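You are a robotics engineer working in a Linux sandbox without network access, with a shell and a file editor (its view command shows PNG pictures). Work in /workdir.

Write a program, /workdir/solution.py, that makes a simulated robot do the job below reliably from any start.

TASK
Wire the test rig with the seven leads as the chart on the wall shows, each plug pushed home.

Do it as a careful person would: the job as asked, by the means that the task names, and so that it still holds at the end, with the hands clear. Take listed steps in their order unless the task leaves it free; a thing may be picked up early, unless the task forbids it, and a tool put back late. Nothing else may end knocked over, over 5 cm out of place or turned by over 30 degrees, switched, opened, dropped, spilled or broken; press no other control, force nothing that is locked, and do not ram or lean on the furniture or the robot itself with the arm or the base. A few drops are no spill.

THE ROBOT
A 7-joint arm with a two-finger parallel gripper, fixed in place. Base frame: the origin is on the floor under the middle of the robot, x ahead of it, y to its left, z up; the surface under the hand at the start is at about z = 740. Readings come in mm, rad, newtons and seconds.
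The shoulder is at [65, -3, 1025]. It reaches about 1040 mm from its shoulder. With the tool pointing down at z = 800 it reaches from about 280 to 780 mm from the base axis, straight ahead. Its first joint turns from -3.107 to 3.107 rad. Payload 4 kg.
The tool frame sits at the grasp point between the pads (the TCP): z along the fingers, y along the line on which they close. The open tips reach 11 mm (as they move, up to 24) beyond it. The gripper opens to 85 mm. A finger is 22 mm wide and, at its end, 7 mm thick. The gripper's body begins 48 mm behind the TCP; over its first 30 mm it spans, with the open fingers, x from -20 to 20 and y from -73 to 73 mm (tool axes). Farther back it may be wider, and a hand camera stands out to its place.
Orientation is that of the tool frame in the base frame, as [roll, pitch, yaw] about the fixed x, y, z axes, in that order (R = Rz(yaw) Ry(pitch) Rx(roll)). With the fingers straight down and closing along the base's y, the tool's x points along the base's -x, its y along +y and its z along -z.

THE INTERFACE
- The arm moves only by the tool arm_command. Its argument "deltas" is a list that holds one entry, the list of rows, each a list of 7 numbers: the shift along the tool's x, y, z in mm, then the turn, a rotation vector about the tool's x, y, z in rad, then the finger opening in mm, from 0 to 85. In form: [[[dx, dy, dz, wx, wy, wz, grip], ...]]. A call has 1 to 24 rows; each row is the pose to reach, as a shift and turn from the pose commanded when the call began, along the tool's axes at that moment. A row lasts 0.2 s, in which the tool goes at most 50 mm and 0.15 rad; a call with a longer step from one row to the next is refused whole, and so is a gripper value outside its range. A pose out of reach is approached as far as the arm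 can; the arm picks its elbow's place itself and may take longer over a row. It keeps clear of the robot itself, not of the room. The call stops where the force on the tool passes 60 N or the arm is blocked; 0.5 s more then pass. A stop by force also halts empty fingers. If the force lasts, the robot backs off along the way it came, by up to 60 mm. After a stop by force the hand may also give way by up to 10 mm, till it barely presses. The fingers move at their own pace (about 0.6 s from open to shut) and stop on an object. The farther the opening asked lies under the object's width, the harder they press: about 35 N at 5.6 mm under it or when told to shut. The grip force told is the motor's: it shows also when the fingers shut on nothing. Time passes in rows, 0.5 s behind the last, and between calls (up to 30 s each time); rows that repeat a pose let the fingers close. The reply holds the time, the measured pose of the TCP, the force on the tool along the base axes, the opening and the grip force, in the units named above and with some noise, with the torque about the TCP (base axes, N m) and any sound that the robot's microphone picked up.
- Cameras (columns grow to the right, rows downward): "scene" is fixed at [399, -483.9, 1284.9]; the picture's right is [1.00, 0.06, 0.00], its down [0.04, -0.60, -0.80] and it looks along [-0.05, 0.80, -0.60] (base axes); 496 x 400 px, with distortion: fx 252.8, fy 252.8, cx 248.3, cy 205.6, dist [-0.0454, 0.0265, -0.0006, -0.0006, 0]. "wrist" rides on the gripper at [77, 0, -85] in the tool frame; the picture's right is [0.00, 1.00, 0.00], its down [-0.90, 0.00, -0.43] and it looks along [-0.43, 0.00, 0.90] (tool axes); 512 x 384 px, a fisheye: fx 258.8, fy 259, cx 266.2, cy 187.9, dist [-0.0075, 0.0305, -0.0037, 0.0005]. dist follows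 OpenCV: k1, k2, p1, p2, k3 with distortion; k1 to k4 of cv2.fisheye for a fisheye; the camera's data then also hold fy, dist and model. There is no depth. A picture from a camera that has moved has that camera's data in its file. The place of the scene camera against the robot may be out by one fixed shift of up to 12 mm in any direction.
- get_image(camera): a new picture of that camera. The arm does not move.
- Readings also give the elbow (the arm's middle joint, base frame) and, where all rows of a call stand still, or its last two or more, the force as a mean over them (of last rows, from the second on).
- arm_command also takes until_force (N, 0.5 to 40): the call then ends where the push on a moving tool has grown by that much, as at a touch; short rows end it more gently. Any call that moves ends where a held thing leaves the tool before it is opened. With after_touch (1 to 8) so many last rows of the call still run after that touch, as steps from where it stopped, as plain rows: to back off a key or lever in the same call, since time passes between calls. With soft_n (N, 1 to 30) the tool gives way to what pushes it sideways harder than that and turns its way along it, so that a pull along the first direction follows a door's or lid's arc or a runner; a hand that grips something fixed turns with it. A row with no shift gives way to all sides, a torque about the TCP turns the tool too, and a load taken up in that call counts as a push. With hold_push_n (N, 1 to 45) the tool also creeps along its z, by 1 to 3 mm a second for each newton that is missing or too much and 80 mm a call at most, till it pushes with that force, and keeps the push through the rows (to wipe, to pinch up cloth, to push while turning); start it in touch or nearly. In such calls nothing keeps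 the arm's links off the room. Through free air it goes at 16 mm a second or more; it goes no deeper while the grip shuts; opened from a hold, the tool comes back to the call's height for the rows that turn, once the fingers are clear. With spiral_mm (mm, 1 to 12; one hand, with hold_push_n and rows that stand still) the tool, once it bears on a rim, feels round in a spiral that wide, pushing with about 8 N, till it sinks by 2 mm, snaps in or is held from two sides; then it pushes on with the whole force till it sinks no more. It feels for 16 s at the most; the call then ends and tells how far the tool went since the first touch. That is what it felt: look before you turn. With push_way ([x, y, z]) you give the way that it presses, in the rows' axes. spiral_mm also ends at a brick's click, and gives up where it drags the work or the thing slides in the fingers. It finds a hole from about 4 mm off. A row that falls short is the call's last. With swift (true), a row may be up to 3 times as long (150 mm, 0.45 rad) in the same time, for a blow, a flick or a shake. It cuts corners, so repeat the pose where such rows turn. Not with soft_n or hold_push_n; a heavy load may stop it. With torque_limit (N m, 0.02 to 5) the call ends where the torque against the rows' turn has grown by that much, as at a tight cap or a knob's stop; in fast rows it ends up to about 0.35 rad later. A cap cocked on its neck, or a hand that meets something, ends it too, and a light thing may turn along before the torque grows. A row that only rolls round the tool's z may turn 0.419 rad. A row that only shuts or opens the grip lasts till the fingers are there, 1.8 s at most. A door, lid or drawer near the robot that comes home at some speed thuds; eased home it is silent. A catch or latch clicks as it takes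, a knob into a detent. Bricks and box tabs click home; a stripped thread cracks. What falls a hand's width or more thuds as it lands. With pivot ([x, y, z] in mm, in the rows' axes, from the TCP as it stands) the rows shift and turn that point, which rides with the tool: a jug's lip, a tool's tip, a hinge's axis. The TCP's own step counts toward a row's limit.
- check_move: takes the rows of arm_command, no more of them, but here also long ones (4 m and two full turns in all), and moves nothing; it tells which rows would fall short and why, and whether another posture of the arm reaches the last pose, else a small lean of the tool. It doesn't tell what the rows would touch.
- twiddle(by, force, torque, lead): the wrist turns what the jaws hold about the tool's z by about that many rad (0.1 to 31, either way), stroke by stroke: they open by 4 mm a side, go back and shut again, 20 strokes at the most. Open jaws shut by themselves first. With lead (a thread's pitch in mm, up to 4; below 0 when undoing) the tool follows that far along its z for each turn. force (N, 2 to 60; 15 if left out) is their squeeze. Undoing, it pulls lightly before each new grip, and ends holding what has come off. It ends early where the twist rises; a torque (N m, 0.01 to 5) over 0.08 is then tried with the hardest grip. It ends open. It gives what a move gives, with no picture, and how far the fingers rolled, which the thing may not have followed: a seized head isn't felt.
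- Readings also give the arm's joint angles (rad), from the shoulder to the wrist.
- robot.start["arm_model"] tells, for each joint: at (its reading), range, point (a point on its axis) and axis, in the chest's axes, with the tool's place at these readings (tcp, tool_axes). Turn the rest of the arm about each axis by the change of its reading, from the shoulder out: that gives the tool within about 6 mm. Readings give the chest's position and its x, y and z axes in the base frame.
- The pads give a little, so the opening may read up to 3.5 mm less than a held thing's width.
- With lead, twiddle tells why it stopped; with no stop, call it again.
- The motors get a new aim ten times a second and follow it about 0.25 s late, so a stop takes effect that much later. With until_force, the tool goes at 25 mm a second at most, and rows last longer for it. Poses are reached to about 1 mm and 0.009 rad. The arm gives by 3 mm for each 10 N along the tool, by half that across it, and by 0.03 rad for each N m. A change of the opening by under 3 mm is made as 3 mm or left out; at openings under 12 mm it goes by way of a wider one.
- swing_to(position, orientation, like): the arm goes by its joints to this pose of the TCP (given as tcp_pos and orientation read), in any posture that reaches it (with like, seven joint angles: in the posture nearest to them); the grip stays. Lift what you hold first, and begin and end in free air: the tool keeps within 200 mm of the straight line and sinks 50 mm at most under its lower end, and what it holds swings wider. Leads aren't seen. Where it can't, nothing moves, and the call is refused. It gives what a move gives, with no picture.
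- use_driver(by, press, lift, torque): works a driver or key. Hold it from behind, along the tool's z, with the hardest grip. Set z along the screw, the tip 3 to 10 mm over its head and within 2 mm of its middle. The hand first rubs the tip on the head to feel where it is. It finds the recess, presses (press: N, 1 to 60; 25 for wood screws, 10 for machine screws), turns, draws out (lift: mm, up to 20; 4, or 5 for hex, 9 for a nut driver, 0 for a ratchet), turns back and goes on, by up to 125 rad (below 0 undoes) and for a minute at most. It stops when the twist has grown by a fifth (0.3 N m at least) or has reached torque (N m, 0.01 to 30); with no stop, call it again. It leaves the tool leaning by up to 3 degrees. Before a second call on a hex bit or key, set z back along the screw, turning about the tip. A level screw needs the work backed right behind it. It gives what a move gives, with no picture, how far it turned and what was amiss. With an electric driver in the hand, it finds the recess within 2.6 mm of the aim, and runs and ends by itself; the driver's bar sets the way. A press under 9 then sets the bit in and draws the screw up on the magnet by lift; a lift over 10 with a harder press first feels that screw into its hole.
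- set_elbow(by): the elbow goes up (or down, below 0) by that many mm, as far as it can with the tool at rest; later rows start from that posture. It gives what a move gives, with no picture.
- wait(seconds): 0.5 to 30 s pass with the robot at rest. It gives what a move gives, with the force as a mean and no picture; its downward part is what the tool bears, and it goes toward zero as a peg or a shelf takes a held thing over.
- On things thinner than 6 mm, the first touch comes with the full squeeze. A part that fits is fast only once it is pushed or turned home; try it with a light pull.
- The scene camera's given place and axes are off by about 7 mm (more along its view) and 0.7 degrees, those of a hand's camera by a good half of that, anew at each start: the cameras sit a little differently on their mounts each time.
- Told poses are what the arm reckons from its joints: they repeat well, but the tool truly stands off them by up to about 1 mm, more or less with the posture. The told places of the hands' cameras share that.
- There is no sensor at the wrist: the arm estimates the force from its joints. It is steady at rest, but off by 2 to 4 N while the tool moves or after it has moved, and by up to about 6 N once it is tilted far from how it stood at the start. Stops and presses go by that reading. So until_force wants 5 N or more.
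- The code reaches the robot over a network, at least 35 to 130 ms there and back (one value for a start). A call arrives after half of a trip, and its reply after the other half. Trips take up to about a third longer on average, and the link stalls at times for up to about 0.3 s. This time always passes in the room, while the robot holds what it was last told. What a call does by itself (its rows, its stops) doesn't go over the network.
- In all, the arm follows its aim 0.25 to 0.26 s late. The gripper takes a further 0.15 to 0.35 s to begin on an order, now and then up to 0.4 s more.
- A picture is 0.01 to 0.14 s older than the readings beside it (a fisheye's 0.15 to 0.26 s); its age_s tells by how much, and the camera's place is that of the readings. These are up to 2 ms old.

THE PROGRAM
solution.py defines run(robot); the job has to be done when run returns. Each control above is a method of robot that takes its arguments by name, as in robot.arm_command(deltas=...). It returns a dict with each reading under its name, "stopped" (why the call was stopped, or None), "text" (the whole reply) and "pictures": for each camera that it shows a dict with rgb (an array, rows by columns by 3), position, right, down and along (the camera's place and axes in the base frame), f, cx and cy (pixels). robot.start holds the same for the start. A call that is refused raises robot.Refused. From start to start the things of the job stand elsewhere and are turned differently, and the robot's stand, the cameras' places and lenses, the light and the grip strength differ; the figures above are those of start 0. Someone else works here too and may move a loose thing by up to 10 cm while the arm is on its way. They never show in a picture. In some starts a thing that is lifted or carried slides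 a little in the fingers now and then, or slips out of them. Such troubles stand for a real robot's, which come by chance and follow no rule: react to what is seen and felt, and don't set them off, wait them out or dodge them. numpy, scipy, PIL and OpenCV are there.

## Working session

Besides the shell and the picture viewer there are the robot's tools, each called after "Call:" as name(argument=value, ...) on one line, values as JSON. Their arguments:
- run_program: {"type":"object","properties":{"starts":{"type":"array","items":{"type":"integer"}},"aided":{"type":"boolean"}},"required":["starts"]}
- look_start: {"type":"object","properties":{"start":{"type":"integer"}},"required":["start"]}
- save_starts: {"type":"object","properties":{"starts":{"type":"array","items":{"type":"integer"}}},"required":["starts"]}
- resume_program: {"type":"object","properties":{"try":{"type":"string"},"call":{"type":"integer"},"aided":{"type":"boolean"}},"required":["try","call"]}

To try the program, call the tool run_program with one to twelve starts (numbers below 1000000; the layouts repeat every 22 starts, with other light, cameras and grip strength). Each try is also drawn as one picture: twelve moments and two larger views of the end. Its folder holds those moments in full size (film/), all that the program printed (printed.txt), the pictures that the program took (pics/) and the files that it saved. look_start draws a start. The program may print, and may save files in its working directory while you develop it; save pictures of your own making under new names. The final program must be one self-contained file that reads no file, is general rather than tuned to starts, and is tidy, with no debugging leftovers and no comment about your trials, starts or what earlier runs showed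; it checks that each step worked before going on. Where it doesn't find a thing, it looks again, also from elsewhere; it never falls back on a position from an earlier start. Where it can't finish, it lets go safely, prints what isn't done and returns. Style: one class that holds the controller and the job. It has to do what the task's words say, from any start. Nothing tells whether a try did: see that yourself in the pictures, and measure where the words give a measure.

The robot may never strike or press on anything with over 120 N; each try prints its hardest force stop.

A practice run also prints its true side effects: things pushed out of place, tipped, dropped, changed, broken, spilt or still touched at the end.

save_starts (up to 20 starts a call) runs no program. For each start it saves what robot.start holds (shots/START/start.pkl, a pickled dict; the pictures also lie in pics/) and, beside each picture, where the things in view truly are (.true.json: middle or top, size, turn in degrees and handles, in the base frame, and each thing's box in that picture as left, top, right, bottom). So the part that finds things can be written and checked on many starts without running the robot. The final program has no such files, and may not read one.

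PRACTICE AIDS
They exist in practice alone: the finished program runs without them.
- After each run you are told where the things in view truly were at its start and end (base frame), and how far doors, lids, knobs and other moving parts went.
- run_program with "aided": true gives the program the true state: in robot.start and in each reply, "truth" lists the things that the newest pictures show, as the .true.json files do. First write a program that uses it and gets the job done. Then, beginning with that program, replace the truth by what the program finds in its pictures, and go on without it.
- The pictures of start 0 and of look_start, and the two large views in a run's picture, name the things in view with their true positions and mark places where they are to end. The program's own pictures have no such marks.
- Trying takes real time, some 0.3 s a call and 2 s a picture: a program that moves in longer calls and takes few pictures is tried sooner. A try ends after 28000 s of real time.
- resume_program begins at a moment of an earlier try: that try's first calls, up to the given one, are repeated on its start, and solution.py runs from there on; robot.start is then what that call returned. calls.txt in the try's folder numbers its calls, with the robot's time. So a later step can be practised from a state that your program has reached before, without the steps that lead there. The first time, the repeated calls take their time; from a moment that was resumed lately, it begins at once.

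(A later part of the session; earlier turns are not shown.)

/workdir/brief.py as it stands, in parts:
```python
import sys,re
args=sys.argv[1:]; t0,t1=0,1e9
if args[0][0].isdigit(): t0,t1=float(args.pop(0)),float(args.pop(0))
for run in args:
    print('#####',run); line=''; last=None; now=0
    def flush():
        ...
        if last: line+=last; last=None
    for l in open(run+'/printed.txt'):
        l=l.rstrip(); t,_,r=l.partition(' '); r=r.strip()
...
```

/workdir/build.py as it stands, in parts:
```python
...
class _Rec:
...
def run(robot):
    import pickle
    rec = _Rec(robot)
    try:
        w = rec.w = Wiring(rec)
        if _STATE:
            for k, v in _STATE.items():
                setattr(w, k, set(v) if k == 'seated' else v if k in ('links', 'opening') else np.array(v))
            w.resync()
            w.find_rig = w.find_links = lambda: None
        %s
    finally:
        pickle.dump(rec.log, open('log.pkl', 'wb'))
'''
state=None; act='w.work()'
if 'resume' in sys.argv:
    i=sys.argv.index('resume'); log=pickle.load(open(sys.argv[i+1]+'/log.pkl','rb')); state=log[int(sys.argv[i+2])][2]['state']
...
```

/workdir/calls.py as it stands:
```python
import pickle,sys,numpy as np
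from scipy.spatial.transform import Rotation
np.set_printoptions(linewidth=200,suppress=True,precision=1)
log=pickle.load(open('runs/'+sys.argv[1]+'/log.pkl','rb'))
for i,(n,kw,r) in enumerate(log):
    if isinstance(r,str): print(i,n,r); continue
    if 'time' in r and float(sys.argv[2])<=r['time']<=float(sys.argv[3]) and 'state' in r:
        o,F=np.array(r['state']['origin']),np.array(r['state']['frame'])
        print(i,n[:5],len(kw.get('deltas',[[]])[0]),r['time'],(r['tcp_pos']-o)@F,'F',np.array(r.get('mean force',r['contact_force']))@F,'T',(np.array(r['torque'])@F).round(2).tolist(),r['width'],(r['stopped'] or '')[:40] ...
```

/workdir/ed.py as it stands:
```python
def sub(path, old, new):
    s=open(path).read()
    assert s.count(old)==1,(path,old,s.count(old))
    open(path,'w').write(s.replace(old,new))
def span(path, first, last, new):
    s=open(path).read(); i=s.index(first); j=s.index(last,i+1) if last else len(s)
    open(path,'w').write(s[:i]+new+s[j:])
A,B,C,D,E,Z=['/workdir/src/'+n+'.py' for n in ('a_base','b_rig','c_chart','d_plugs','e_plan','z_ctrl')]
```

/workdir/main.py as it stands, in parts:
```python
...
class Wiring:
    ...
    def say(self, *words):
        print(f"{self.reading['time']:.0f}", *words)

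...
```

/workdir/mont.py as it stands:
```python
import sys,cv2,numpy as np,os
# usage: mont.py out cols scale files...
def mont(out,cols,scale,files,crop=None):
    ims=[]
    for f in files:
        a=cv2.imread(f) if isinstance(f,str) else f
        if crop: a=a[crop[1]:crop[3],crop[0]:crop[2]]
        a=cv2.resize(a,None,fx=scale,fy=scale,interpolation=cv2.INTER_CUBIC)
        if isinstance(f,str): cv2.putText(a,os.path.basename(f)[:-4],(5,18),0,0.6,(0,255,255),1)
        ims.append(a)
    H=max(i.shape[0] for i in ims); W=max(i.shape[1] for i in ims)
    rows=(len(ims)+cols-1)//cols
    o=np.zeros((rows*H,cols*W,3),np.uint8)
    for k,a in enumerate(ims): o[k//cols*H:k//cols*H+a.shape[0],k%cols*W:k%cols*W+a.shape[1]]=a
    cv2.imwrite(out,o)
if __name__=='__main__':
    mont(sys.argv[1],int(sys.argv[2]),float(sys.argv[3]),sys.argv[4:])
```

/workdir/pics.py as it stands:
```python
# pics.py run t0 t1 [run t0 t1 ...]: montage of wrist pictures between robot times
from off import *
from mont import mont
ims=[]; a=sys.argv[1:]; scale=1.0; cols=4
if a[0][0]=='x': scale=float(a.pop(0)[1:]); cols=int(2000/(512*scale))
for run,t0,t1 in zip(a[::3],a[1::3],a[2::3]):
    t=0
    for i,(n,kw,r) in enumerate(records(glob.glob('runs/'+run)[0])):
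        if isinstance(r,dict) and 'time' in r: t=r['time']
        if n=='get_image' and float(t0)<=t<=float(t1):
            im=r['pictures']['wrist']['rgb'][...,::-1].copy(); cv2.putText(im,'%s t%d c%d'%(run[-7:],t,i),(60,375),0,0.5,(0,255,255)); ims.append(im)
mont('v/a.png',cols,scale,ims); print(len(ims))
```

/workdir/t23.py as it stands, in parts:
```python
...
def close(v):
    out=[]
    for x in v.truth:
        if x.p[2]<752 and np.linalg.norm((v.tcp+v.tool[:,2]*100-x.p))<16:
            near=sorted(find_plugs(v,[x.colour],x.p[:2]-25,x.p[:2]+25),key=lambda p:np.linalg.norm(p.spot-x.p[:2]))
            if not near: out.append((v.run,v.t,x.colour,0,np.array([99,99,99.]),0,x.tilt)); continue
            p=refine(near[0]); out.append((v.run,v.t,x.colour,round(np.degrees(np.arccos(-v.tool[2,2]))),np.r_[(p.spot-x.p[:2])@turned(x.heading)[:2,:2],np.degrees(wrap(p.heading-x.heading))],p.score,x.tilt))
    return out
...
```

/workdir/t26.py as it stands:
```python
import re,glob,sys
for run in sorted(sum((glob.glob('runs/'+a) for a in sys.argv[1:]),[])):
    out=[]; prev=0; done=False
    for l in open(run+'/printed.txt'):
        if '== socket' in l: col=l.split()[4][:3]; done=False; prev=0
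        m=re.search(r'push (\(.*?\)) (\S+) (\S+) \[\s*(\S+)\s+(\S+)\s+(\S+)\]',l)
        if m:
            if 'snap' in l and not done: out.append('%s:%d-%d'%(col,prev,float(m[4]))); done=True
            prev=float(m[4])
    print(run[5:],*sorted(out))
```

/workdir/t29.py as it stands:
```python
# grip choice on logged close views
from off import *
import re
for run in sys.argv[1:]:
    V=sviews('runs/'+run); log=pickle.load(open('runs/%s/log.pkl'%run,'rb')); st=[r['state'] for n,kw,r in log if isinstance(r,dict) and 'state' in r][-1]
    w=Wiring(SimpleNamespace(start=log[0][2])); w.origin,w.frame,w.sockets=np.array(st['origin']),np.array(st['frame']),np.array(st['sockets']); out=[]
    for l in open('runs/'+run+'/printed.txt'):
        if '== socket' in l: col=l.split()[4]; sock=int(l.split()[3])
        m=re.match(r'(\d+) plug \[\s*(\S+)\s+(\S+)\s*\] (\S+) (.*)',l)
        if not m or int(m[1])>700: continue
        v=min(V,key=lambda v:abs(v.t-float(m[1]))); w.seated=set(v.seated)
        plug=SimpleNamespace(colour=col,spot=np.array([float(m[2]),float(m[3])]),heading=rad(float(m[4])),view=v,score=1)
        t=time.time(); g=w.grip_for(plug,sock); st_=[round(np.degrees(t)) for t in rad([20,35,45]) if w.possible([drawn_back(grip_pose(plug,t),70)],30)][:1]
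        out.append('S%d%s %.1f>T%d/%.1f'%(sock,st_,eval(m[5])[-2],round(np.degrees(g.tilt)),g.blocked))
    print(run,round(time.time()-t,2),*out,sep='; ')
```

View /workdir/v/a.png

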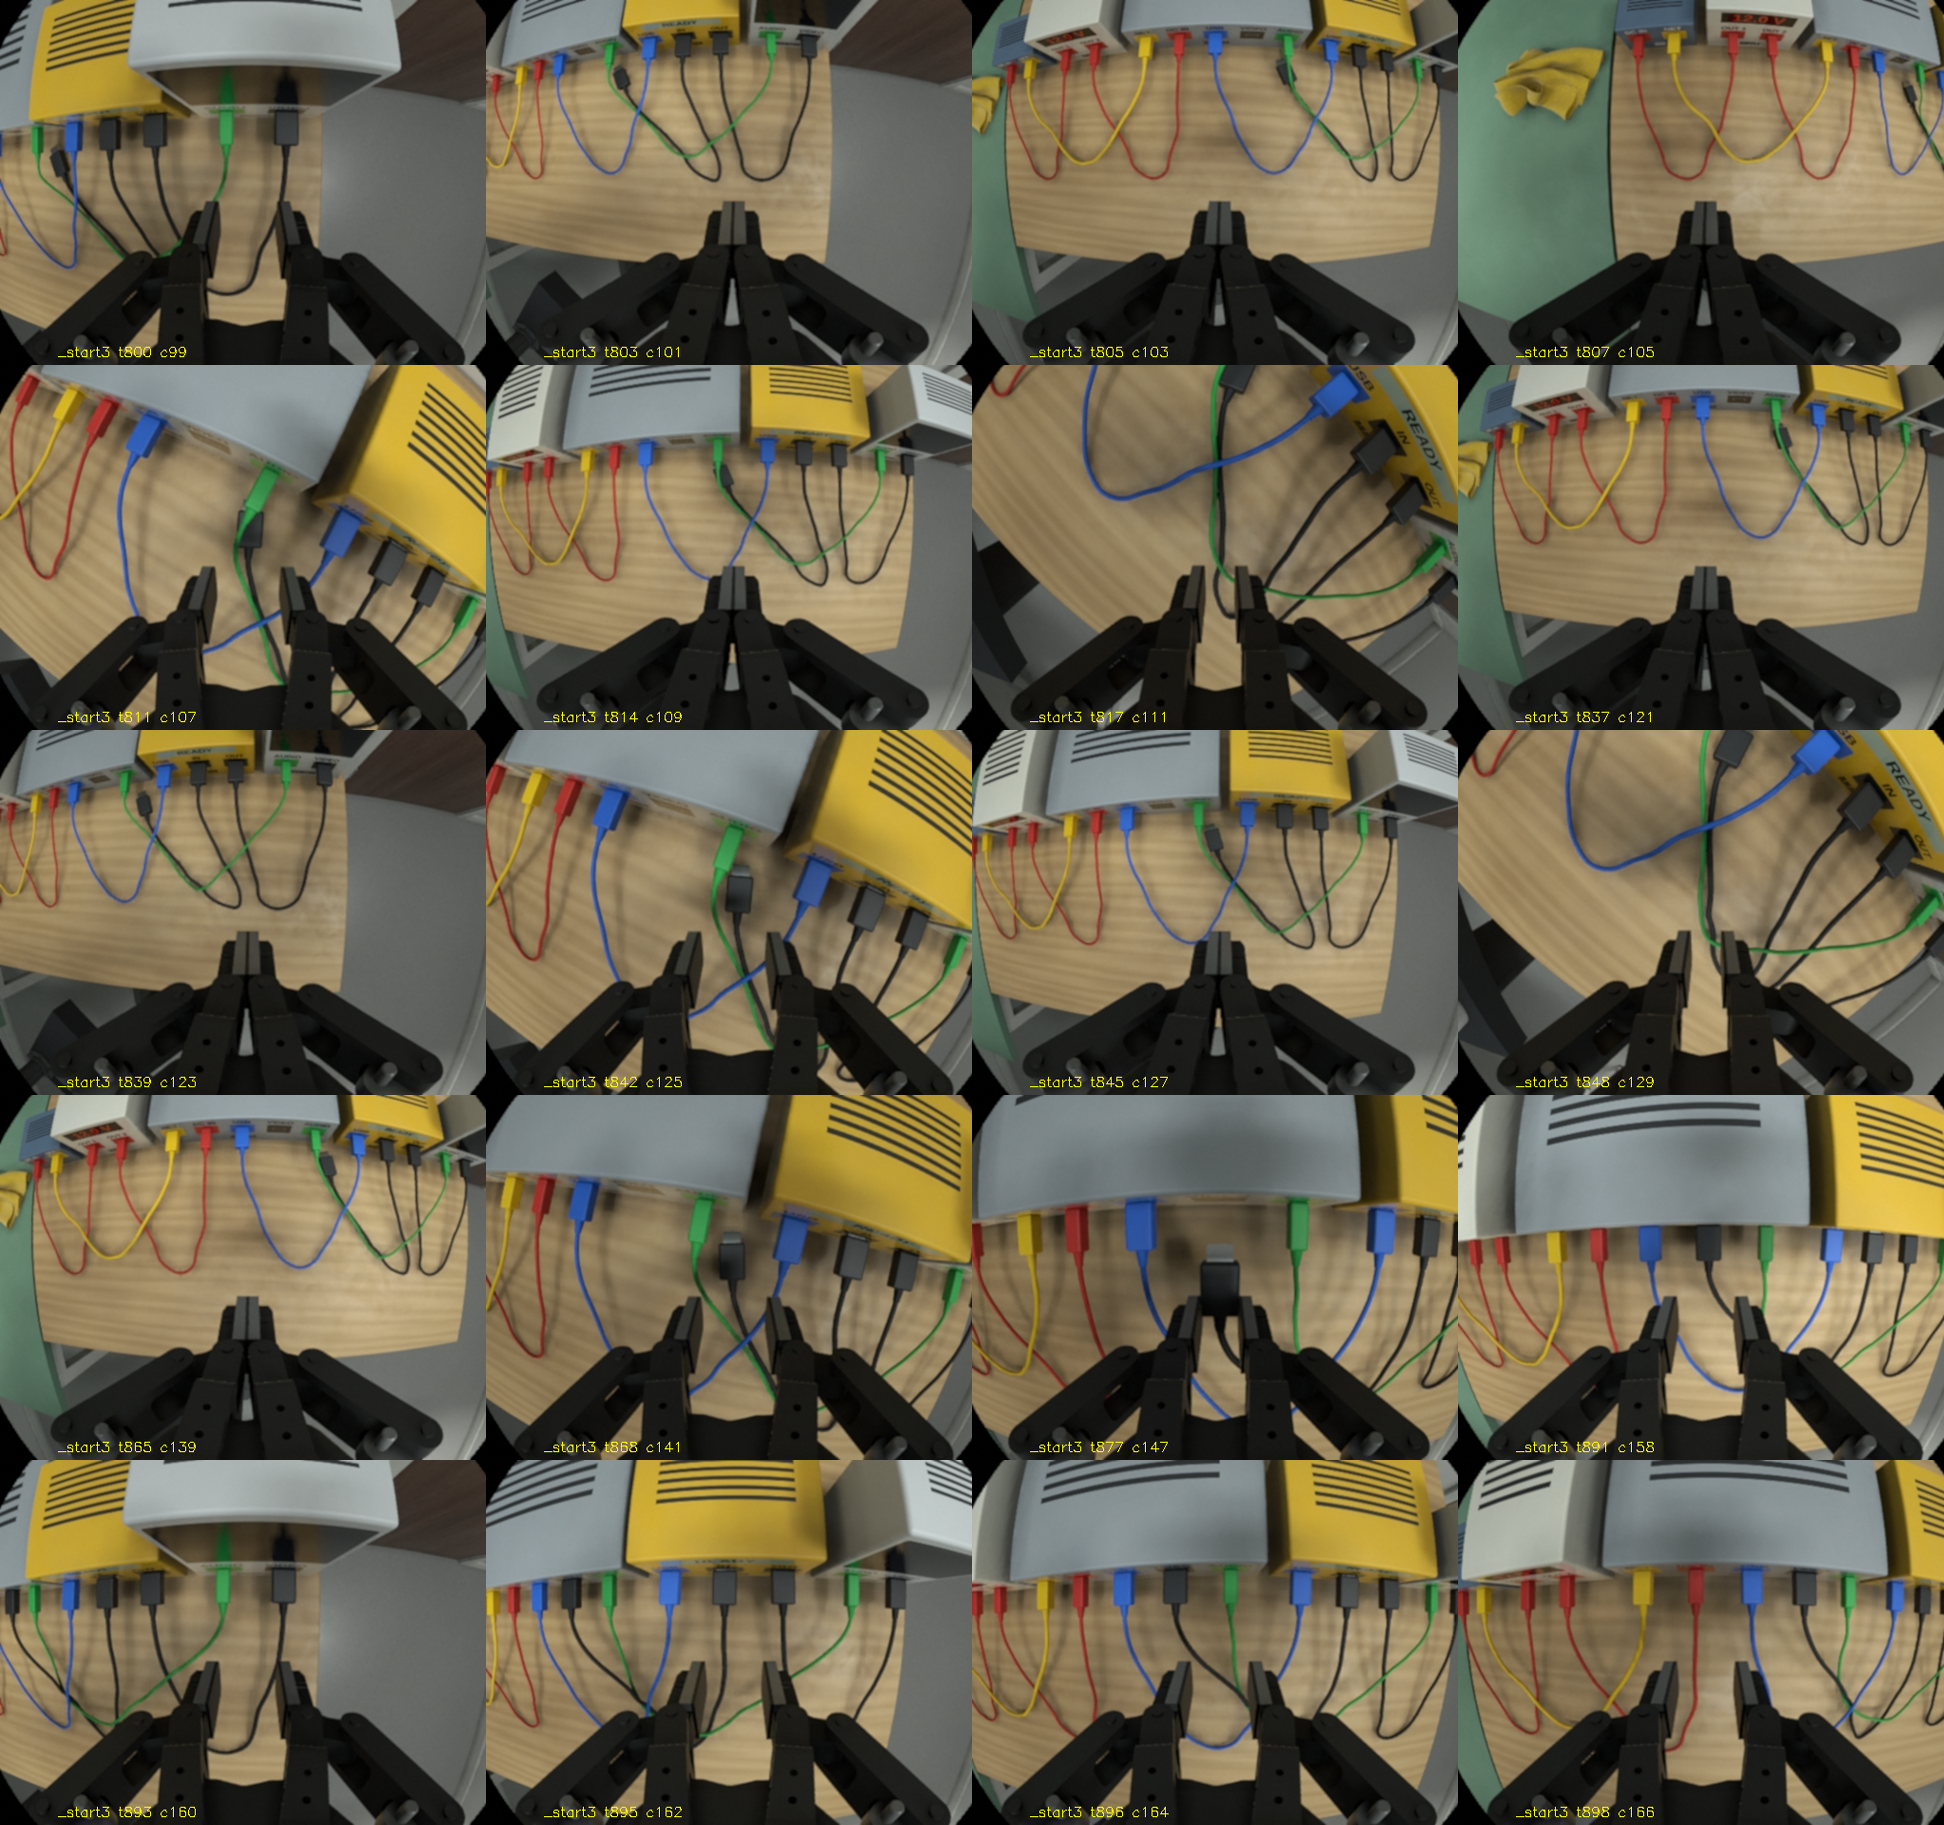

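```bash
cd /workdir && python3 - <<'E'
from ed import *
sub('build.py','''    rec = _Rec(robot)
    try:
''','''    import sys
    rec = _Rec(robot)
    out, sys.stdout = sys.stdout, open('say.txt', 'w')
    try:
''')
sub('build.py','''        pickle.dump(rec.log, open('log.pkl', 'wb'))
''','''        pickle.dump(rec.log, open('log.pkl', 'wb'))
        sys.stdout.close(); sys.stdout = out
        print(''.join([l[:100].rstrip() + chr(10) for l in open('say.txt') if not l[0].isdigit()][-4:]))
''')
import re
for f in ('brief.py','t26.py','t28.py','t29.py'):
    s=open(f).read()
    s=s.replace("open(run+'/printed.txt')","open((__import__('glob').glob(run+'/say.txt')+[run+'/printed.txt'])[0])").replace("open('runs/'+run+'/printed.txt')","open((glob.glob('runs/'+run+'/say.txt')+['runs/'+run+'/printed.txt'])[0])")
    open(f,'w').write(s)
E
python3 build.py && python3 -c "import solution"
```

```text
(no output)
```

Call:
run_program(starts=[14,15,18,19,21,23,24,26], aided=true)

```text
start 14: the program ran to its end; ended at 773 s after 519 calls; force stops 0; side effects: none; picture: runs/016_start14/film.png
truly, at the start (base frame, mm): red power lead middle [81.0, 446.0, 743.0]; red power plug middle [140.0, 546.0, 746.0], turned -43.0 degrees; red power plug middle [176.0, 513.0, 746.0], turned -43.0 degrees; yellow network lead middle [282.0, 401.0, 743.0]; yellow network plug middle [319.0, 491.0, 747.0], turned -9.0 degrees; yellow network plug middle [367.0, 484.0, 747.0], turned -9.0 degrees; red power lead middle [225.0, 304.0, 743.0]; red power plug middle [309.0, 383.0, 746.0], turned -59.0 degrees; red power plug middle [334.0, 342.0, 746.0], turned -59.0 degrees; blue usb lead middle [348.0, 248.0, 743.0]; blue usb plug middle [415.0, 342.0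, 746.0], turned -47.0 degrees; blue usb plug middle [447.0, 307.0, 746.0], turned -47.0 degrees; black video lead middle [436.0, 253.0, 743.0]; black video plug middle [513.0, 343.0, 746.0], turned -62.0 degrees; black video plug middle [536.0, 301.0, 746.0], turned -62.0 degrees; green audio lead middle [497.0, 178.0, 742.0]
truly, at the end (base frame, mm): red power lead middle [192.0, 531.0, 760.0]; red power plug middle [225.0, 652.0, 780.0], turned -45.0 degrees; red power plug middle [314.0, 562.0, 780.0], turned -45.0 degrees; yellow network lead middle [259.0, 482.0, 764.0]; yellow network plug middle [261.0, 618.0, 780.0], turned -45.0 degrees; yellow network plug middle [409.0, 469.0, 780.0], turned -46.0 degrees; red power lead middle [319.0, 404.0, 762.0]; red power plug middle [352.0, 524.0, 780.0], turned -45.0 degrees; red power plug middle [442.0, 435.0, 780.0], turned -45.0 degrees; blue usb lead middle [459.0, 269.0, 760.0]; blue usb plug middle [476.0, 400.0, 780.0], turned -45.0 degrees; blue usb plug middle [589.0, 287.0, 779.0], turned -45.0 degrees; black video lead middle [515.0, 285.0, 785.0]; black video plug middle [510.0, 366.0, 780.0], turned -45.0 degrees; black video plug middle [623.0, 253.0, 780.0], turned -46.0 degrees; green audio lead middle [557.0, 184.0, 764.0]
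All seven leads are plugged in.

start 15: the program ran to its end; ended at 647 s after 397 calls; force stops 0; side effects: none; picture: runs/016_start15/film.png
truly, at the start (base frame, mm): red power lead middle [328.0, 170.0, 743.0]; red power plug middle [429.0, 227.0, 746.0], turned -73.0 degrees; red power plug middle [443.0, 181.0, 746.0], turned -73.0 degrees; yellow network lead middle [382.0, 102.0, 743.0]; yellow network plug middle [492.0, 139.0, 747.0], turned -83.0 degrees; yellow network plug middle [498.0, 91.0, 747.0], turned -83.0 degrees; red power lead middle [411.0, -32.0, 743.0]; red power plug middle [521.0, 6.0, 746.0], turned -83.0 degrees; red power plug middle [527.0, -42.0, 746.0], turned -83.0 degrees; blue usb lead middle [429.0, -157.0, 743.0]; blue usb plug middle [520.0, -87.0, 746.0], turned -64.0 degrees; blue usb plug middle [541.0, -130.0, 746.0], turned -64.0 degrees; black video lead middle [438.0, -228.0, 743.0]; black video plug middle [543.0, -180.0, 746.0], turned -77.0 degrees; black video plug middle [554.0, -227.0, 746.0], turned -77.0 degrees; green audio lead middle [426.0, -346.0, 742.0]
truly, at the end (base frame, mm): red power lead middle [461.0, 189.0, 761.0]; red power plug middle [570.0, 252.0, 780.0], turned -90.0 degrees; red power plug middle [570.0, 125.0, 780.0], turned -90.0 degrees; yellow network lead middle [471.0, 96.0, 763.0]; yellow network plug middle [571.0, 203.0, 780.0], turned -89.0 degrees; yellow network plug middle [571.0, -8.0, 780.0], turned -90.0 degrees; red power lead middle [461.0, 8.0, 760.0]; red power plug middle [570.0, 72.0, 779.0], turned -90.0 degrees; red power plug middle [570.0, -55.0, 780.0], turned -90.0 degrees; blue usb lead middle [467.0, -201.0, 764.0];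 blue usb plug middle [569.0, -103.0, 780.0], turned -90.0 degrees; blue usb plug middle [569.0, -263.0, 780.0], turned -90.0 degrees; black video lead middle [464.0, -226.0, 762.0]; black video plug middle [569.0, -152.0, 780.0], turned -90.0 degrees; black video plug middle [569.0, -311.0, 780.0], turned -91.0 degrees; green audio lead middle [473.0, -314.0, 767.0]
All seven leads are plugged in.

start 18: the program ran to its end; ended at 592 s after 391 calls; force stops 0; side effects: none; picture: runs/016_start18/film.png
truly, at the start (base frame, mm): red power lead middle [226.0, 429.0, 743.0]; red power plug middle [285.0, 529.0, 746.0], turned -43.0 degrees; red power plug middle [320.0, 496.0, 746.0], turned -43.0 degrees; yellow network lead middle [252.0, 324.0, 743.0]; yellow network plug middle [306.0, 427.0, 747.0], turned -39.0 degrees; yellow network plug middle [344.0, 397.0, 747.0], turned -39.0 degrees; red power lead middle [338.0, 304.0, 743.0]; red power plug middle [421.0, 385.0, 746.0], turned -58.0 degrees; red power plug middle [447.0, 344.0, 746.0], turned -58.0 degrees; blue usb lead middle [420.0, 197.0, 743.0]; blue usb plug middle [471.0, 300.0, 746.0], turned -39.0 degrees; blue usb plug middle [509.0, 270.0, 746.0], turned -39.0 degrees; black video lead middle [513.0, 137.0, 743.0]; black video plug middle [598.0, 216.0, 746.0], turned -59.0 degrees; black video plug middle [623.0, 175.0, 746.0], turned -59.0 degrees; green audio lead middle [540.0, 10.0, 742.0]
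truly, at the end (base frame, mm): red power lead middle [263.0, 460.0, 761.0]; red power plug middle [295.0, 581.0, 780.0], turned -45.0 degrees; red power plug middle [385.0, 491.0, 780.0], turned -45.0 degrees; yellow network lead middle [335.0, 401.0, 765.0]; yellow network plug middle [331.0, 548.0, 780.0], turned -45.0 degrees; yellow network plug middle [480.0, 398.0, 780.0], turned -45.0 degrees; red power lead middle [390.0, 333.0, 760.0]; red power plug middle [423.0, 454.0, 780.0], turned -45.0 degrees; red power plug middle [512.0, 364.0, 780.0], turned -45.0 degrees; blue usb lead middle [528.0, 198.0, 763.0]; blue usb plug middle [546.0, 330.0, 780.0], turned -45.0 degrees; blue usb plug middle [659.0, 217.0, 780.0], turned -45.0 degrees; black video lead middle [562.0, 164.0, 762.0]; black video plug middle [581.0, 295.0, 780.0], turned -44.0 degrees; black video plug middle [693.0, 183.0, 780.0], turned -45.0 degrees; green audio lead middle [627.0, 113.0, 766.0]
All seven leads are plugged in.

start 19: the program ran to its end; ended at 545 s after 367 calls; force stops 0; side effects: none; picture: runs/016_start19/film.png
truly, at the start (base frame, mm): red power lead middle [150.0, 603.0, 743.0]; red power plug middle [247.0, 667.0, 746.0], turned -69.0 degrees; red power plug middle [265.0, 622.0, 746.0], turned -69.0 degrees; yellow network lead middle [190.0, 438.0, 743.0]; yellow network plug middle [282.0, 511.0, 747.0], turned -63.0 degrees; yellow network plug middle [303.0, 468.0, 747.0], turned -63.0 degrees; red power lead middle [333.0, 369.0, 744.0]; red power plug middle [378.0, 477.0, 746.0], turned -32.0 degrees; red power plug middle [408.0, 452.0, 746.0], turned -32.0 degrees; blue usb lead middle [360.0, 315.0, 744.0];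 blue usb plug middle [437.0, 395.0, 746.0], turned -57.0 degrees; blue usb plug middle [465.0, 370.0, 746.0], turned -53.0 degrees; black video lead middle [429.0, 221.0, 743.0]; black video plug middle [518.0, 295.0, 746.0], turned -62.0 degrees; black video plug middle [540.0, 252.0, 746.0], turned -62.0 degrees; green audio lead middle [583.0, 170.0, 742.0]
truly, at the end (base frame, mm): red power lead middle [228.0, 566.0, 760.0]; red power plug middle [260.0, 687.0, 780.0], turned -45.0 degrees; red power plug middle [350.0, 597.0, 780.0], turned -45.0 degrees; yellow network lead middle [300.0, 508.0, 764.0]; yellow network plug middle [296.0, 654.0, 780.0], turned -45.0 degrees; yellow network plug middle [445.0, 504.0, 780.0], turned -45.0 degrees; red power lead middle [387.0, 423.0, 762.0]; red power plug middle [387.0, 560.0, 780.0], turned -45.0 degrees; red power plug middle [477.0, 470.0, 780.0], turned -45.0 degrees; blue usb lead middle [481.0, 320.0, 765.0]; blue usb plug middle [511.0, 436.0, 780.0], turned -45.0 degrees; blue usb plug middle [624.0, 323.0, 780.0], turned -46.0 degrees; black video lead middle [527.0, 271.0, 762.0]; black video plug middle [546.0, 401.0, 780.0], turned -45.0 degrees; black video plug middle [658.0, 289.0, 780.0], turned -45.0 degrees; green audio lead middle [592.0, 218.0, 767.0]
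All seven leads are plugged in.

start 21: the program ran to its end; ended at 608 s after 402 calls; force stops 0; side effects: none; picture: runs/016_start21/film.png
truly, at the start (base frame, mm): red power lead middle [-37.0, 569.0, 743.0]; red power plug middle [58.0, 636.0, 746.0], turned -67.0 degrees; red power plug middle [77.0, 592.0, 746.0], turned -67.0 degrees; yellow network lead middle [81.0, 511.0, 743.0]; yellow network plug middle [186.0, 563.0, 747.0], turned -75.0 degrees; yellow network plug middle [198.0, 517.0, 747.0], turned -75.0 degrees; red power lead middle [202.0, 415.0, 743.0]; red power plug middle [281.0, 499.0, 746.0], turned -55.0 degrees; red power plug middle [309.0, 460.0, 746.0], turned -55.0 degrees; blue usb lead middle [313.0, 343.0, 743.0]; blue usb plug middle [360.0, 448.0, 746.0], turned -36.0 degrees; blue usb plug middle [399.0, 420.0, 746.0], turned -36.0 degrees; black video lead middle [423.0, 253.0, 744.0]; black video plug middle [432.0, 368.0, 746.0], turned -16.0 degrees; black video plug middle [478.0, 354.0, 746.0], turned -16.0 degrees; green audio lead middle [402.0, 136.0, 742.0]
truly, at the end (base frame, mm): red power lead middle [122.0, 601.0, 761.0]; red power plug middle [154.0, 722.0, 780.0], turned -45.0 degrees; red power plug middle [244.0, 633.0, 780.0], turned -45.0 degrees; yellow network lead middle [194.0, 543.0, 763.0]; yellow network plug middle [190.0, 689.0, 780.0], turned -45.0 degrees; yellow network plug middle [339.0, 540.0, 780.0], turned -45.0 degrees; red power lead middle [249.0, 474.0, 760.0]; red power plug middle [281.0, 595.0, 780.0], turned -45.0 degrees; red power plug middle [371.0, 505.0, 780.0], turned -45.0 degrees; blue usb lead middle [380.0, 349.0, 767.0]; blue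 usb plug middle [405.0, 471.0, 780.0], turned -45.0 degrees; blue usb plug middle [518.0, 358.0, 780.0], turned -45.0 degrees; black video lead middle [418.0, 331.0, 777.0]; black video plug middle [439.0, 437.0, 780.0], turned -45.0 degrees; black video plug middle [552.0, 324.0, 781.0], turned -45.0 degrees; green audio lead middle [486.0, 253.0, 768.0]
All seven leads are plugged in.

start 23: the program ran to its end; ended at 604 s after 384 calls; force stops 0; side effects: none; picture: runs/016_start23/film.png
truly, at the start (base frame, mm): red power lead middle [112.0, 494.0, 743.0]; red power plug middle [206.0, 561.0, 746.0], turned -66.0 degrees; red power plug middle [225.0, 517.0, 746.0], turned -66.0 degrees; yellow network lead middle [213.0, 465.0, 743.0]; yellow network plug middle [311.0, 528.0, 747.0], turned -69.0 degrees; yellow network plug middle [328.0, 483.0, 747.0], turned -69.0 degrees; red power lead middle [394.0, 343.0, 743.0]; red power plug middle [421.0, 455.0, 746.0], turned -26.0 degrees; red power plug middle [465.0, 434.0, 746.0], turned -26.0 degrees; blue usb lead middle [392.0, 221.0, 743.0]; blue usb plug middle [444.0, 324.0, 746.0], turned -39.0 degrees; blue usb plug middle [481.0, 294.0, 746.0], turned -39.0 degrees; black video lead middle [508.0, 195.0, 743.0]; black video plug middle [552.0, 301.0, 746.0], turned -34.0 degrees; black video plug middle [592.0, 274.0, 746.0], turned -34.0 degrees; green audio lead middle [615.0, 132.0, 742.0]
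truly, at the end (base frame, mm): red power lead middle [263.0, 531.0, 761.0]; red power plug middle [295.0, 652.0, 780.0], turned -45.0 degrees; red power plug middle [385.0, 562.0, 780.0], turned -45.0 degrees; yellow network lead middle [336.0, 472.0, 763.0]; yellow network plug middle [331.0, 618.0, 780.0], turned -45.0 degrees; yellow network plug middle [480.0, 469.0, 780.0], turned -45.0 degrees; red power lead middle [391.0, 402.0, 760.0]; red power plug middle [423.0, 524.0, 779.0], turned -44.0 degrees; red power plug middle [512.0, 435.0, 780.0], turned -45.0 degrees; blue usb lead middle [529.0, 268.0, 762.0]; blue usb plug middle [546.0, 400.0, 779.0], turned -45.0 degrees; blue usb plug middle [659.0, 287.0, 780.0], turned -45.0 degrees; black video lead middle [562.0, 235.0, 761.0]; black video plug middle [581.0, 366.0, 780.0], turned -45.0 degrees; black video plug middle [693.0, 253.0, 780.0], turned -45.0 degrees; green audio lead middle [628.0, 182.0, 764.0]
All seven leads are plugged in.

start 24: the program ran to its end; ended at 589 s after 361 calls; force stops 0; side effects: none; picture: runs/016_start24/film.png
truly, at the start (base frame, mm): red power lead middle [366.0, 278.0, 743.0]; red power plug middle [478.0, 308.0, 746.0], turned -87.0 degrees; red power plug middle [480.0, 260.0, 746.0], turned -87.0 degrees; yellow network lead middle [307.0, 181.0, 743.0]; yellow network plug middle [423.0, 164.0, 747.0], turned -110.0 degrees; yellow network plug middle [406.0, 119.0, 747.0], turned -110.0 degrees; red power lead middle [424.0, -2.0, 743.0]; red power plug middle [513.0, 74.0, 746.0], turned -61.0 degrees; red power plug middle [534.0, 30.0, 746.0], turned -62.0 degrees; blue usb lead middle [359.0, -50.0, 744.0];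 blue usb plug middle [474.0, -53.0, 746.0], turned -106.0 degrees; blue usb plug middle [463.0, -99.0, 746.0], turned -99.0 degrees; black video lead middle [390.0, -131.0, 743.0]; black video plug middle [502.0, -156.0, 746.0], turned -115.0 degrees; black video plug middle [483.0, -200.0, 746.0], turned -115.0 degrees; green audio lead middle [310.0, -261.0, 742.0]
truly, at the end (base frame, mm): red power lead middle [461.0, 239.0, 760.0]; red power plug middle [570.0, 302.0, 780.0], turned -90.0 degrees; red power plug middle [570.0, 175.0, 780.0], turned -90.0 degrees; yellow network lead middle [471.0, 147.0, 765.0]; yellow network plug middle [571.0, 253.0, 780.0], turned -90.0 degrees; yellow network plug middle [571.0, 42.0, 780.0], turned -90.0 degrees; red power lead middle [461.0, 59.0, 761.0]; red power plug middle [570.0, 122.0, 780.0], turned -90.0 degrees; red power plug middle [570.0, -5.0, 780.0], turned -90.0 degrees; blue usb lead middle [464.0, -133.0, 763.0]; blue usb plug middle [569.0, -53.0, 780.0], turned -90.0 degrees; blue usb plug middle [570.0, -213.0, 780.0], turned -90.0 degrees; black video lead middle [464.0, -181.0, 762.0]; black video plug middle [569.0, -102.0, 780.0], turned -90.0 degrees; black video plug middle [570.0, -261.0, 780.0], turned -90.0 degrees; green audio lead middle [473.0, -263.0, 767.0]
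All seven leads are plugged in.

start 26: the program ran to its end; ended at 850 s after 522 calls; force stops 1, the hardest at 92 N; side effects: none; picture: runs/016_start26/film.png
truly, at the start (base frame, mm): red power lead middle [396.0, 413.0, 743.0]; red power plug middle [510.0, 429.0, 746.0], turned -93.0 degrees; red power plug middle [507.0, 381.0, 746.0], turned -93.0 degrees; yellow network lead middle [407.0, 329.0, 744.0]; yellow network plug middle [516.0, 284.0, 747.0], turned -125.0 degrees; yellow network plug middle [488.0, 245.0, 747.0], turned -124.0 degrees; red power lead middle [374.0, 123.0, 744.0]; red power plug middle [477.0, 192.0, 746.0], turned -69.0 degrees; red power plug middle [481.0, 137.0, 746.0], turned -62.0 degrees; blue usb lead middle [342.0, 94.0, 744.0]; blue usb plug middle [454.0, 62.0, 746.0], turned -118.0 degrees; blue usb plug middle [431.0, 20.0, 746.0], turned -118.0 degrees; black video lead middle [403.0, -71.0, 743.0]; black video plug middle [510.0, -27.0, 746.0], turned -80.0 degrees; black video plug middle [519.0, -74.0, 746.0], turned -80.0 degrees; green audio lead middle [409.0, -154.0, 742.0]
truly, at the end (base frame, mm): red power lead middle [461.0, 339.0, 761.0]; red power plug middle [570.0, 402.0, 780.0], turned -90.0 degrees; red power plug middle [569.0, 275.0, 781.0], turned -90.0 degrees; yellow network lead middle [471.0, 246.0, 762.0]; yellow network plug middle [571.0, 353.0, 780.0], turned -89.0 degrees; yellow network plug middle [571.0, 142.0, 780.0], turned -90.0 degrees; red power lead middle [466.0, 138.0, 761.0]; red power plug middle [570.0, 222.0, 780.0], turned -90.0 degrees; red power plug middle [570.0, 95.0, 780.0], turned -90.0 degrees; blue usb lead middle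 [472.0, -4.0, 769.0]; blue usb plug middle [569.0, 47.0, 780.0], turned -90.0 degrees; blue usb plug middle [569.0, -113.0, 780.0], turned -90.0 degrees; black video lead middle [469.0, -77.0, 780.0]; black video plug middle [569.0, -2.0, 780.0], turned -90.0 degrees; black video plug middle [569.0, -161.0, 780.0], turned -89.0 degrees; green audio lead middle [474.0, -163.0, 763.0]
Setback: the way up was barred
Setback: it found no way there; nothing moved
Setback: it found no way there; nothing moved
All seven leads are plugged in.
```

```bash
cd /workdir; cp -r src src_v4; python3 brief.py runs/016_start26 runs/016_start14 | cut -c1-300
```

```text
##### runs/016_start26
 | rig [ 2.3 -4.1 -8.5] [2 3 5 5 5 5 1 5 5 5 6 5 3 3] 0.35
90 sv3 red[15/174] bla[67/171] S3 red t20 (-107,155,20) T15 b6/27/0.0 w13.2 9.7@18!
122 sv2 red[26/179] S5 red t20 (-48,88,-6) T35 b14/27/0.1 w13.2 7.8@22!
162 sv3 bla[68/200] S1 yel t20 (-69,249,-36) T35 b6/30/0.0 w16.1 -1.0@24 (6,0,0)-1.1@23 (-6,0,-3)-0.9@24 (13,0,0)-0.8@25 (0,0,-3)-0.8@23 (0,0,3)-0.9@25 (-11,0,-5.5)-1.1@25 (19,0,0)-0.2@26 (0,3,0)-0.9@23 (0,-3,0)11.8@22!
247 sv1 S4 yel t20 (-88,204,-45) T35 b10/30/0.1 w16.1 10.4@15!
285 sv3 bla[67/209] S0 red t20 (-74,392,-3) T35 b6/27/0.1 w12.8 9.3@22! OUT0:-1.6
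316 sv1 S2 red t20 (-41,325,-5) T15 b14/27/4.1 tug [-43 325] pinch [-97 331 -7 5] goal [-113 330] | pinched 2.9
343 sv1 S2 red t20 (-75,283,-40) T15 b6/18/3.5 tug [-78 284] pinch [-110 311 -40 5] goal [-123 329] | pinched 3.1
372 sv1 S2 red t20 (-109,288,-56) T15 b14/27/1.8 w13.2 8.9@27! OUT2:-1.4
412 sv2 bla[68/202] S10 bla t20 (-65,-111,9) T35 b6/35/0.0 w21.1 8.6@15!
442 sv2 bla[76/162] S7 bla t20 (-70,-66,35) T35 b6/35/0.0 w21.1 9.4@20! OUT7:-1.4
475 sv2 S8 gre t20 (-58,-185,-2) T35 b14/26/0.6 w12.0 13.2@14! OUT8:-1.5 halt-129,-163,907: stopped in row 4: the force on the tool passed its limit at 92 N (the | Setback: the way up was barred OUT10:inf OUT7:3.0 halt-24,-38,806:touch | pressed 7 -0.5 OUT4:1.5
542 sv1 bla[94/201] S12 gre t20 (-72,-258,-50) T35 b6/26/0.0 w12.0 14.7@26!
586 sv1 bla[78/201] S10 bla t20 (-82,-210,-16) T35 b6/35/0.0 w20.8 9.2@22!
622 sv2 S6 blu t20 (-117,20,-56) T35 b6/32/0.1 w18.0 6.7@23! | Setback: it found no way there; nothing moved OUT5:1.4 | Setback: it found no way there; nothing moved
693 sv1 S9 blu t20 (-142,-65,-66) T15 b14/32/1.9 tug [-145 -67] pinch [-159 -34 -65 5] goal [-165 -37] | pinched 3.1
724 sv1 S9 blu t20 (-164,-53,-75) T35 b6/32/0.1 w18.0 7.6@26! OUT9:-1.9
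768 sv1 S13 bla t20 (-163,-345,-8) T35 b6/35/0.0 w20.8 8.4@18!
796 sv1 S11 bla t20 (-80,-256,40) T15 b6/35/0.0 w21.1 9.4@26! OUT11:-1.6 OUT0:-1.4 | All seven leads are plugged in.
##### runs/016_start14
 | rig [ 2.1 -1.6  4.2] [3 4 5 5 7 4 3 5 4 5 5 5 3 3] 0.21
74 sv3 red[12/154] bla[18/195] S0 red t20 (-149,349,3) T35 b6/27/0.3 w12.8 7.9@24!
110 sv2 red[26/190] S2 red t20 (-120,270,-53) T35 b6/27/0.1 w12.8 9.2@23!
146 sv3 bla[19/227] S4 yel t20 (-34,144,37) T35 b6/30/0.0 w16.0 11.2@22! OUT4:2.4 halt-25,106,806:touch | pressed 4 0.4
188 sv1 S1 yel t20 (-42,186,34) T35 b6/30/0.0 w16.0 11.5@24! OUT1:1.5
219 sv2 bla[19/223] S3 red t20 (-147,109,-18) T35 b6/27/0.1 w12.8 8.8@17!
248 sv1 S5 red t20 (-146,62,-63) T35 b6/27/0.0 w13.1 8.3@24!
283 sv2 bla[19/227] S6 blu t20 (-99,12,-2) T35 b14/32/0.2 w17.9 7.6@22!
310 sv1 S9 blu t20 (-100,-36,-2) T15 b6/32/0.1 w17.9 8.9@26!
341 sv2 bla[18/217] S10 bla t20 (-43,-102,-18) T35 b6/35/0.0 w20.8 8.6@23!
375 sv2 bla[21/147] S7 bla t20 (-24,-58,7) T35 b6/35/0.1 w21.1 8.2@16! OUT7:-1.7
401 sv1 S8 gre t20 (-49,-202,-32) T15 b14/26/2.8 tug [-50 -202] pinch [-166 -128 -33 5] goal [-95 -122] | pinched 2.9 halt-180,-116,772:touch
427 sv1 S8 gre t20 (-57,-194,-37) T15 b14/26/2.9 tug [-58 -194] pinch [-196 -110 -15 5] goal [-98 -119] halt-199,-109,770:touch
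447 sv1 S8 gre t20 (-57,-194,-37) T15 b14/26/2.9 w12.2 10.9@28 (6,0,0)12.1@29 (-6,0,-3)1.9@25 (13,0,0)1.1@24 (0,0,-3)1.5@24 (0,0,3)1.7@22 (-11,0,-5.5)2.8@23 (19,0,0)1.1@21 (0,3,0)1.8@23 (0,-3,0)1.9@24 halt-85,-174,773:touch
554 sv1 OUT10:inf OUT7:1.4
577 sv1 bla[46/146] S10 bla t20 (-154,-256,-61) T35 b6/35/0.0 w20.8 8.9@26!
611 sv1 S8 gre t20 (-73,-183,-36) T15 b10/26/2.5 w12.2 12.6@17!
637 sv1 S12 gre t20 (-75,-242,-31) T35 b6/26/0.0 w12.2 12.8@21!
662 sv1 S13 bla t20 (-95,-357,-8) T35 b6/35/0.0 w20.8 8.1@17!
688 sv1 S11 bla t20 (-41,-291,18) T35 b6/30/3.0 tug [-42 -291] pinch [-111 -313 18 5] goal [-97 -221] | pinched 3.5
716 sv1 S11 bla t20 (-121,-188,61) T35 b6/35/0.0 w20.8 8.7@15! OUT7:2.8 halt-23,-39,807:touch | pressed 7 0.0 | All seven leads are plugged in.
```

```bash
cd /workdir && python3 brief.py runs/016_start1[589] runs/016_start2[134] | grep -E "####|tug|\||OUT|LOW|halt|\([-0-9]+,[-0-9]+,[-0-9.]+\)[-0-9.]+@|@(3|4)[0-9]" | cut -c1-260
```

```text
##### runs/016_start15
 | rig [ 1.4 -2.2  3.4] [2 4 5 6 7 5 1 5 4 5 6 5 4 3] 0.16
160 sv3 red[13/190] S12 gre t20 (-43,-235,12) T35 b6/21/6.0 tug [-44 -236] pinch [-202 -267 8 5] goal [-104 -221] | pinched 1.5
263 sv3 red[14/193] S5 red t20 (-58,70,7) T35 b6/27/0.0 w12.7 8.6@15! OUT5:-1.4
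452 sv1 S2 red t20 (-112,269,-48) T15 b6/18/8.4 tug [-112 271] pinch [-136 298 -49 5] goal [-142 306] | pinched 3.2
575 sv1 S8 gre t20 (-105,-201,4) T35 b6/17/0.1 w12.0 13.7@26! OUT8:-1.4
602 sv1 S12 gre t20 (-97,-239,-41) T35 b14/26/0.1 w12.0 12.8@17! OUT6:1.6 | All seven leads are plugged in.
##### runs/016_start18
 | rig [-0.8  0.8  4. ] [2 4 5 5 6 5 3 5 2 5 6 5 4 3] 0.15
269 sv3 S3 red t20 (-65,137,-13) T35 b6/27/0.1 w12.7 8.5@22! OUT3:-1.9
366 sv1 S1 yel t20 (-107,245,49) T15 b14/30/3.4 tug [-108 245] pinch [-132 217 50 5] goal [-133 220] | pinched 3.6
425 sv1 S11 bla t20 (-23,-267,-30) nogrip tug [-23 -268] pinch [-54 -250 -23 35] goal [-93 -243] | pinched 3.1 halt-135,-221,779:touch
539 sv1 S8 gre t20 (-120,-195,45) T35 b6/26/0.0 w12.0 12.7@26! | All seven leads are plugged in.
##### runs/016_start19
 | rig [ 0.7  2.5 -2.6] [2 4 5 6 5 6 3 5 5 5 6 5 4 3] 0.17
70 sv3 red[14/184] bla[12/156] S0 red t20 (-38,359,-24) T35 b6/27/0.1 w12.7 7.7@23! OUT0:2.1 halt-23,365,806:touch | pressed 0 2.0
241 sv1 S8 gre t20 (-57,-163,24) T35 b6/26/0.0 w12.1 13.7@22! OUT8:-1.5
273 sv3 S7 bla t20 (-109,-95,-17) T35 b6/35/0.0 w21.1 9.2@16! OUT7:-2.0
495 sv1 S4 yel t20 (-129,178,-59) T35 b6/30/0.1 w16.1 12.3@21! | All seven leads are plugged in.
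##### runs/016_start21
 | rig [ 3.2 -0.1  1. ] [1 4 5 6 6 5 4 5 3 3 4 5 3 3] 0.19
268 sv3 bla[14/178] S0 red t20 (-144,372,-22) T35 b6/27/0.1 w13.2 8.5@16! OUT0:1.7
328 sv2 bla[15/180] S10 bla t20 (-45,-124,28) T15 b14/30/2.8 tug [-46 -123] pinch [-108 -159 32 5] goal [-106 -168] | pinched 3.2
390 sv2 bla[27/75] S7 bla t20 | not there
417 sv7 LOW bla(-163,-156,-132,0.9) bla[50/107] S7 bla tNone
423 sv1 bla[42/83] S7 bla t20 (-88,-82,40) T35 b6/35/0.1 w21.2 8.1@22! OUT7:-1.5
505 sv1 S12 gre t20 (-136,-214,21) T35 b6/21/0.2 w12.0 13.7@17! OUT12:1.6
530 sv1 S8 gre t20 (-158,-162,21) T15 b14/26/1.1 | missed 0.0
548 sv1 S8 gre t20 (-136,-171,63) T35 b14/17/0.5 w12.0 13.2@25! | All seven leads are plugged in.
##### runs/016_start23
 | rig [ 3.  -1.6 -5.9] [3 4 5 6 4 5 2 5 4 4 6 5 4 3] 0.17
344 sv2 S12 gre t20 (-40,-226,13) T35 b6/21/0.7 halt-68,-231,787:touch | missed 20.9 tug [-41 -226] pinch [-180 -263 9 5] goal [-96 -216] halt-179,-263,769:touch
431 sv1 LOW bla(-70,-110,9,1.1) S10 bla t20 (-71,-111,10) T15 b6/35/3.4 tug [-71 -111] pinch [-142 -127 11 5] goal [-96 -171] | pinched 4.1
553 sv1 S6 blu t20 (-134,26,63) T35 b6/32/0.3 w18.1 7.2@21! OUT6:1.6 | All seven leads are plugged in.
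##### runs/016_start24
 | rig [-0.2  2.4  5.2] [3 3 5 6 5 5 4 5 6 5 6 5 4 3] 0.19
134 sv2 red[27/196] S2 red t20 (-66,292,-24) T35 b6/27/0.0 w12.8 8.5@19! OUT2:-1.9
292 sv1 LOW yel(-163,176,-65,1.1) S4 yel t20 (-164,174,-65) T35 b14/30/0.2 w16.0 11.0@21!
326 sv2 bla[13/207] S7 bla t20 (-82,-93,-24) T15 b6/35/0.0 w21.2 8.5@24! OUT7:-1.4
509 sv1 S8 gre t20 (-159,-196,-11) T35 b6/26/0.0 w12.0 13.3@22! OUT8:-1.4
537 sv1 S12 gre t20 (-161,-242,-66) T35 b6/26/0.0 w12.0 13.8@21! | All seven leads are plugged in.
```

```bash
cd /workdir && python3 calls.py 016_start26 476 506 | cut -c1-170; python3 pics.py x0.95 016_start26 410 512
```

```text
285 arm_c 8 478.6 [ -90.2 -182.7  837.6] F [ 1.3  0.1 -0.3] T [-0.3, -0.04, -0.01] 25.9  
287 arm_c 3 480.5 [-111.8 -183.2  813.2] F [ 0.4  2.5 -1.4] T [-0.52, -0.31, -0.39] 25.9  
288 arm_c 2 483.3 [ -79.5 -184.8  768.5] F [0.3 2.2 0.8] T [-0.78, -0.06, -0.34] 25.9  
289 arm_c 4 485.1 [ -79.2 -185.3  769. ] F [0.7 1.2 1.8] T [-0.71, -0.13, -0.42] 12.0  
290 arm_c 4 486.5 [ -97.7 -184.3  827.3] F [ 2.8  1.6 -5.2] T [-0.53, -0.03, -0.4] 12.0  
291 arm_c 6 488.3 [-75.2 -88.5 823.2] F [ 0.9 -1.4 -1.5] T [-0.3, -0.24, -0.23] 12.0  
293 arm_c 5 490.0 [-56.  -87.3 803.5] F [-0.3  2.3  0.9] T [-0.72, -0.39, -0.11] 12.0  
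294 arm_c 7 492.0 [-42.3 -87.7 803. ] F [-5.4  2.3  2. ] T [-0.65, 0.04, -0.11] 12.0  
295 arm_c 3 493.2 [-41.  -87.7 802.6] F [-8.8  1.8  1. ] T [-0.48, 0.26, -0.09] 12.0  
296 arm_c 3 494.5 [-37.6 -87.9 802.5] F [-8.9  2.3 -0.6] T [-0.41, 0.34, -0.11] 12.0  
297 arm_c 3 495.7 [-37.  -87.6 802.5] F [-14.4   2.1   2.2] T [-0.31, 0.3, -0.03] 12.0  
298 arm_c 2 496.7 [-36.9 -87.6 802.6] F [1.  2.2 0. ] T [-0.48, -0.05, -0.05] 12.0  
299 arm_c 4 498.7 [-37.  -87.6 802.7] F [1.2 2.4 0.1] T [-0.49, -0.07, -0.06] 21.6  
300 arm_c 3 499.9 [-80.4 -88.1 864. ] F [ 1.7  2.2 -2.6] T [-0.42, -0.39, -0.17] 22.1  
302 arm_c 8 502.3 [-128.9 -162.8  906.7] F [-0.1  0.8  0.6] T [-0.73, -0.25, -0.08] 21.6 stopped in row 4: the force on the tool  
303 arm_c 4 504.1 [-129.2 -160.7  906.2] F [ 1.1  0.6 -1.1] T [-0.59, -0.27, 0.01] 31.6  
304 arm_c 3 505.3 [-164.2 -161.3  971.6] F [ 0.4  0.7 -0.7] T [-0.34, -0.08, -0.17] 31.9  
395 swing_to it found no way there; nothing moved
410 swing_to it found no way there; nothing moved
15
```

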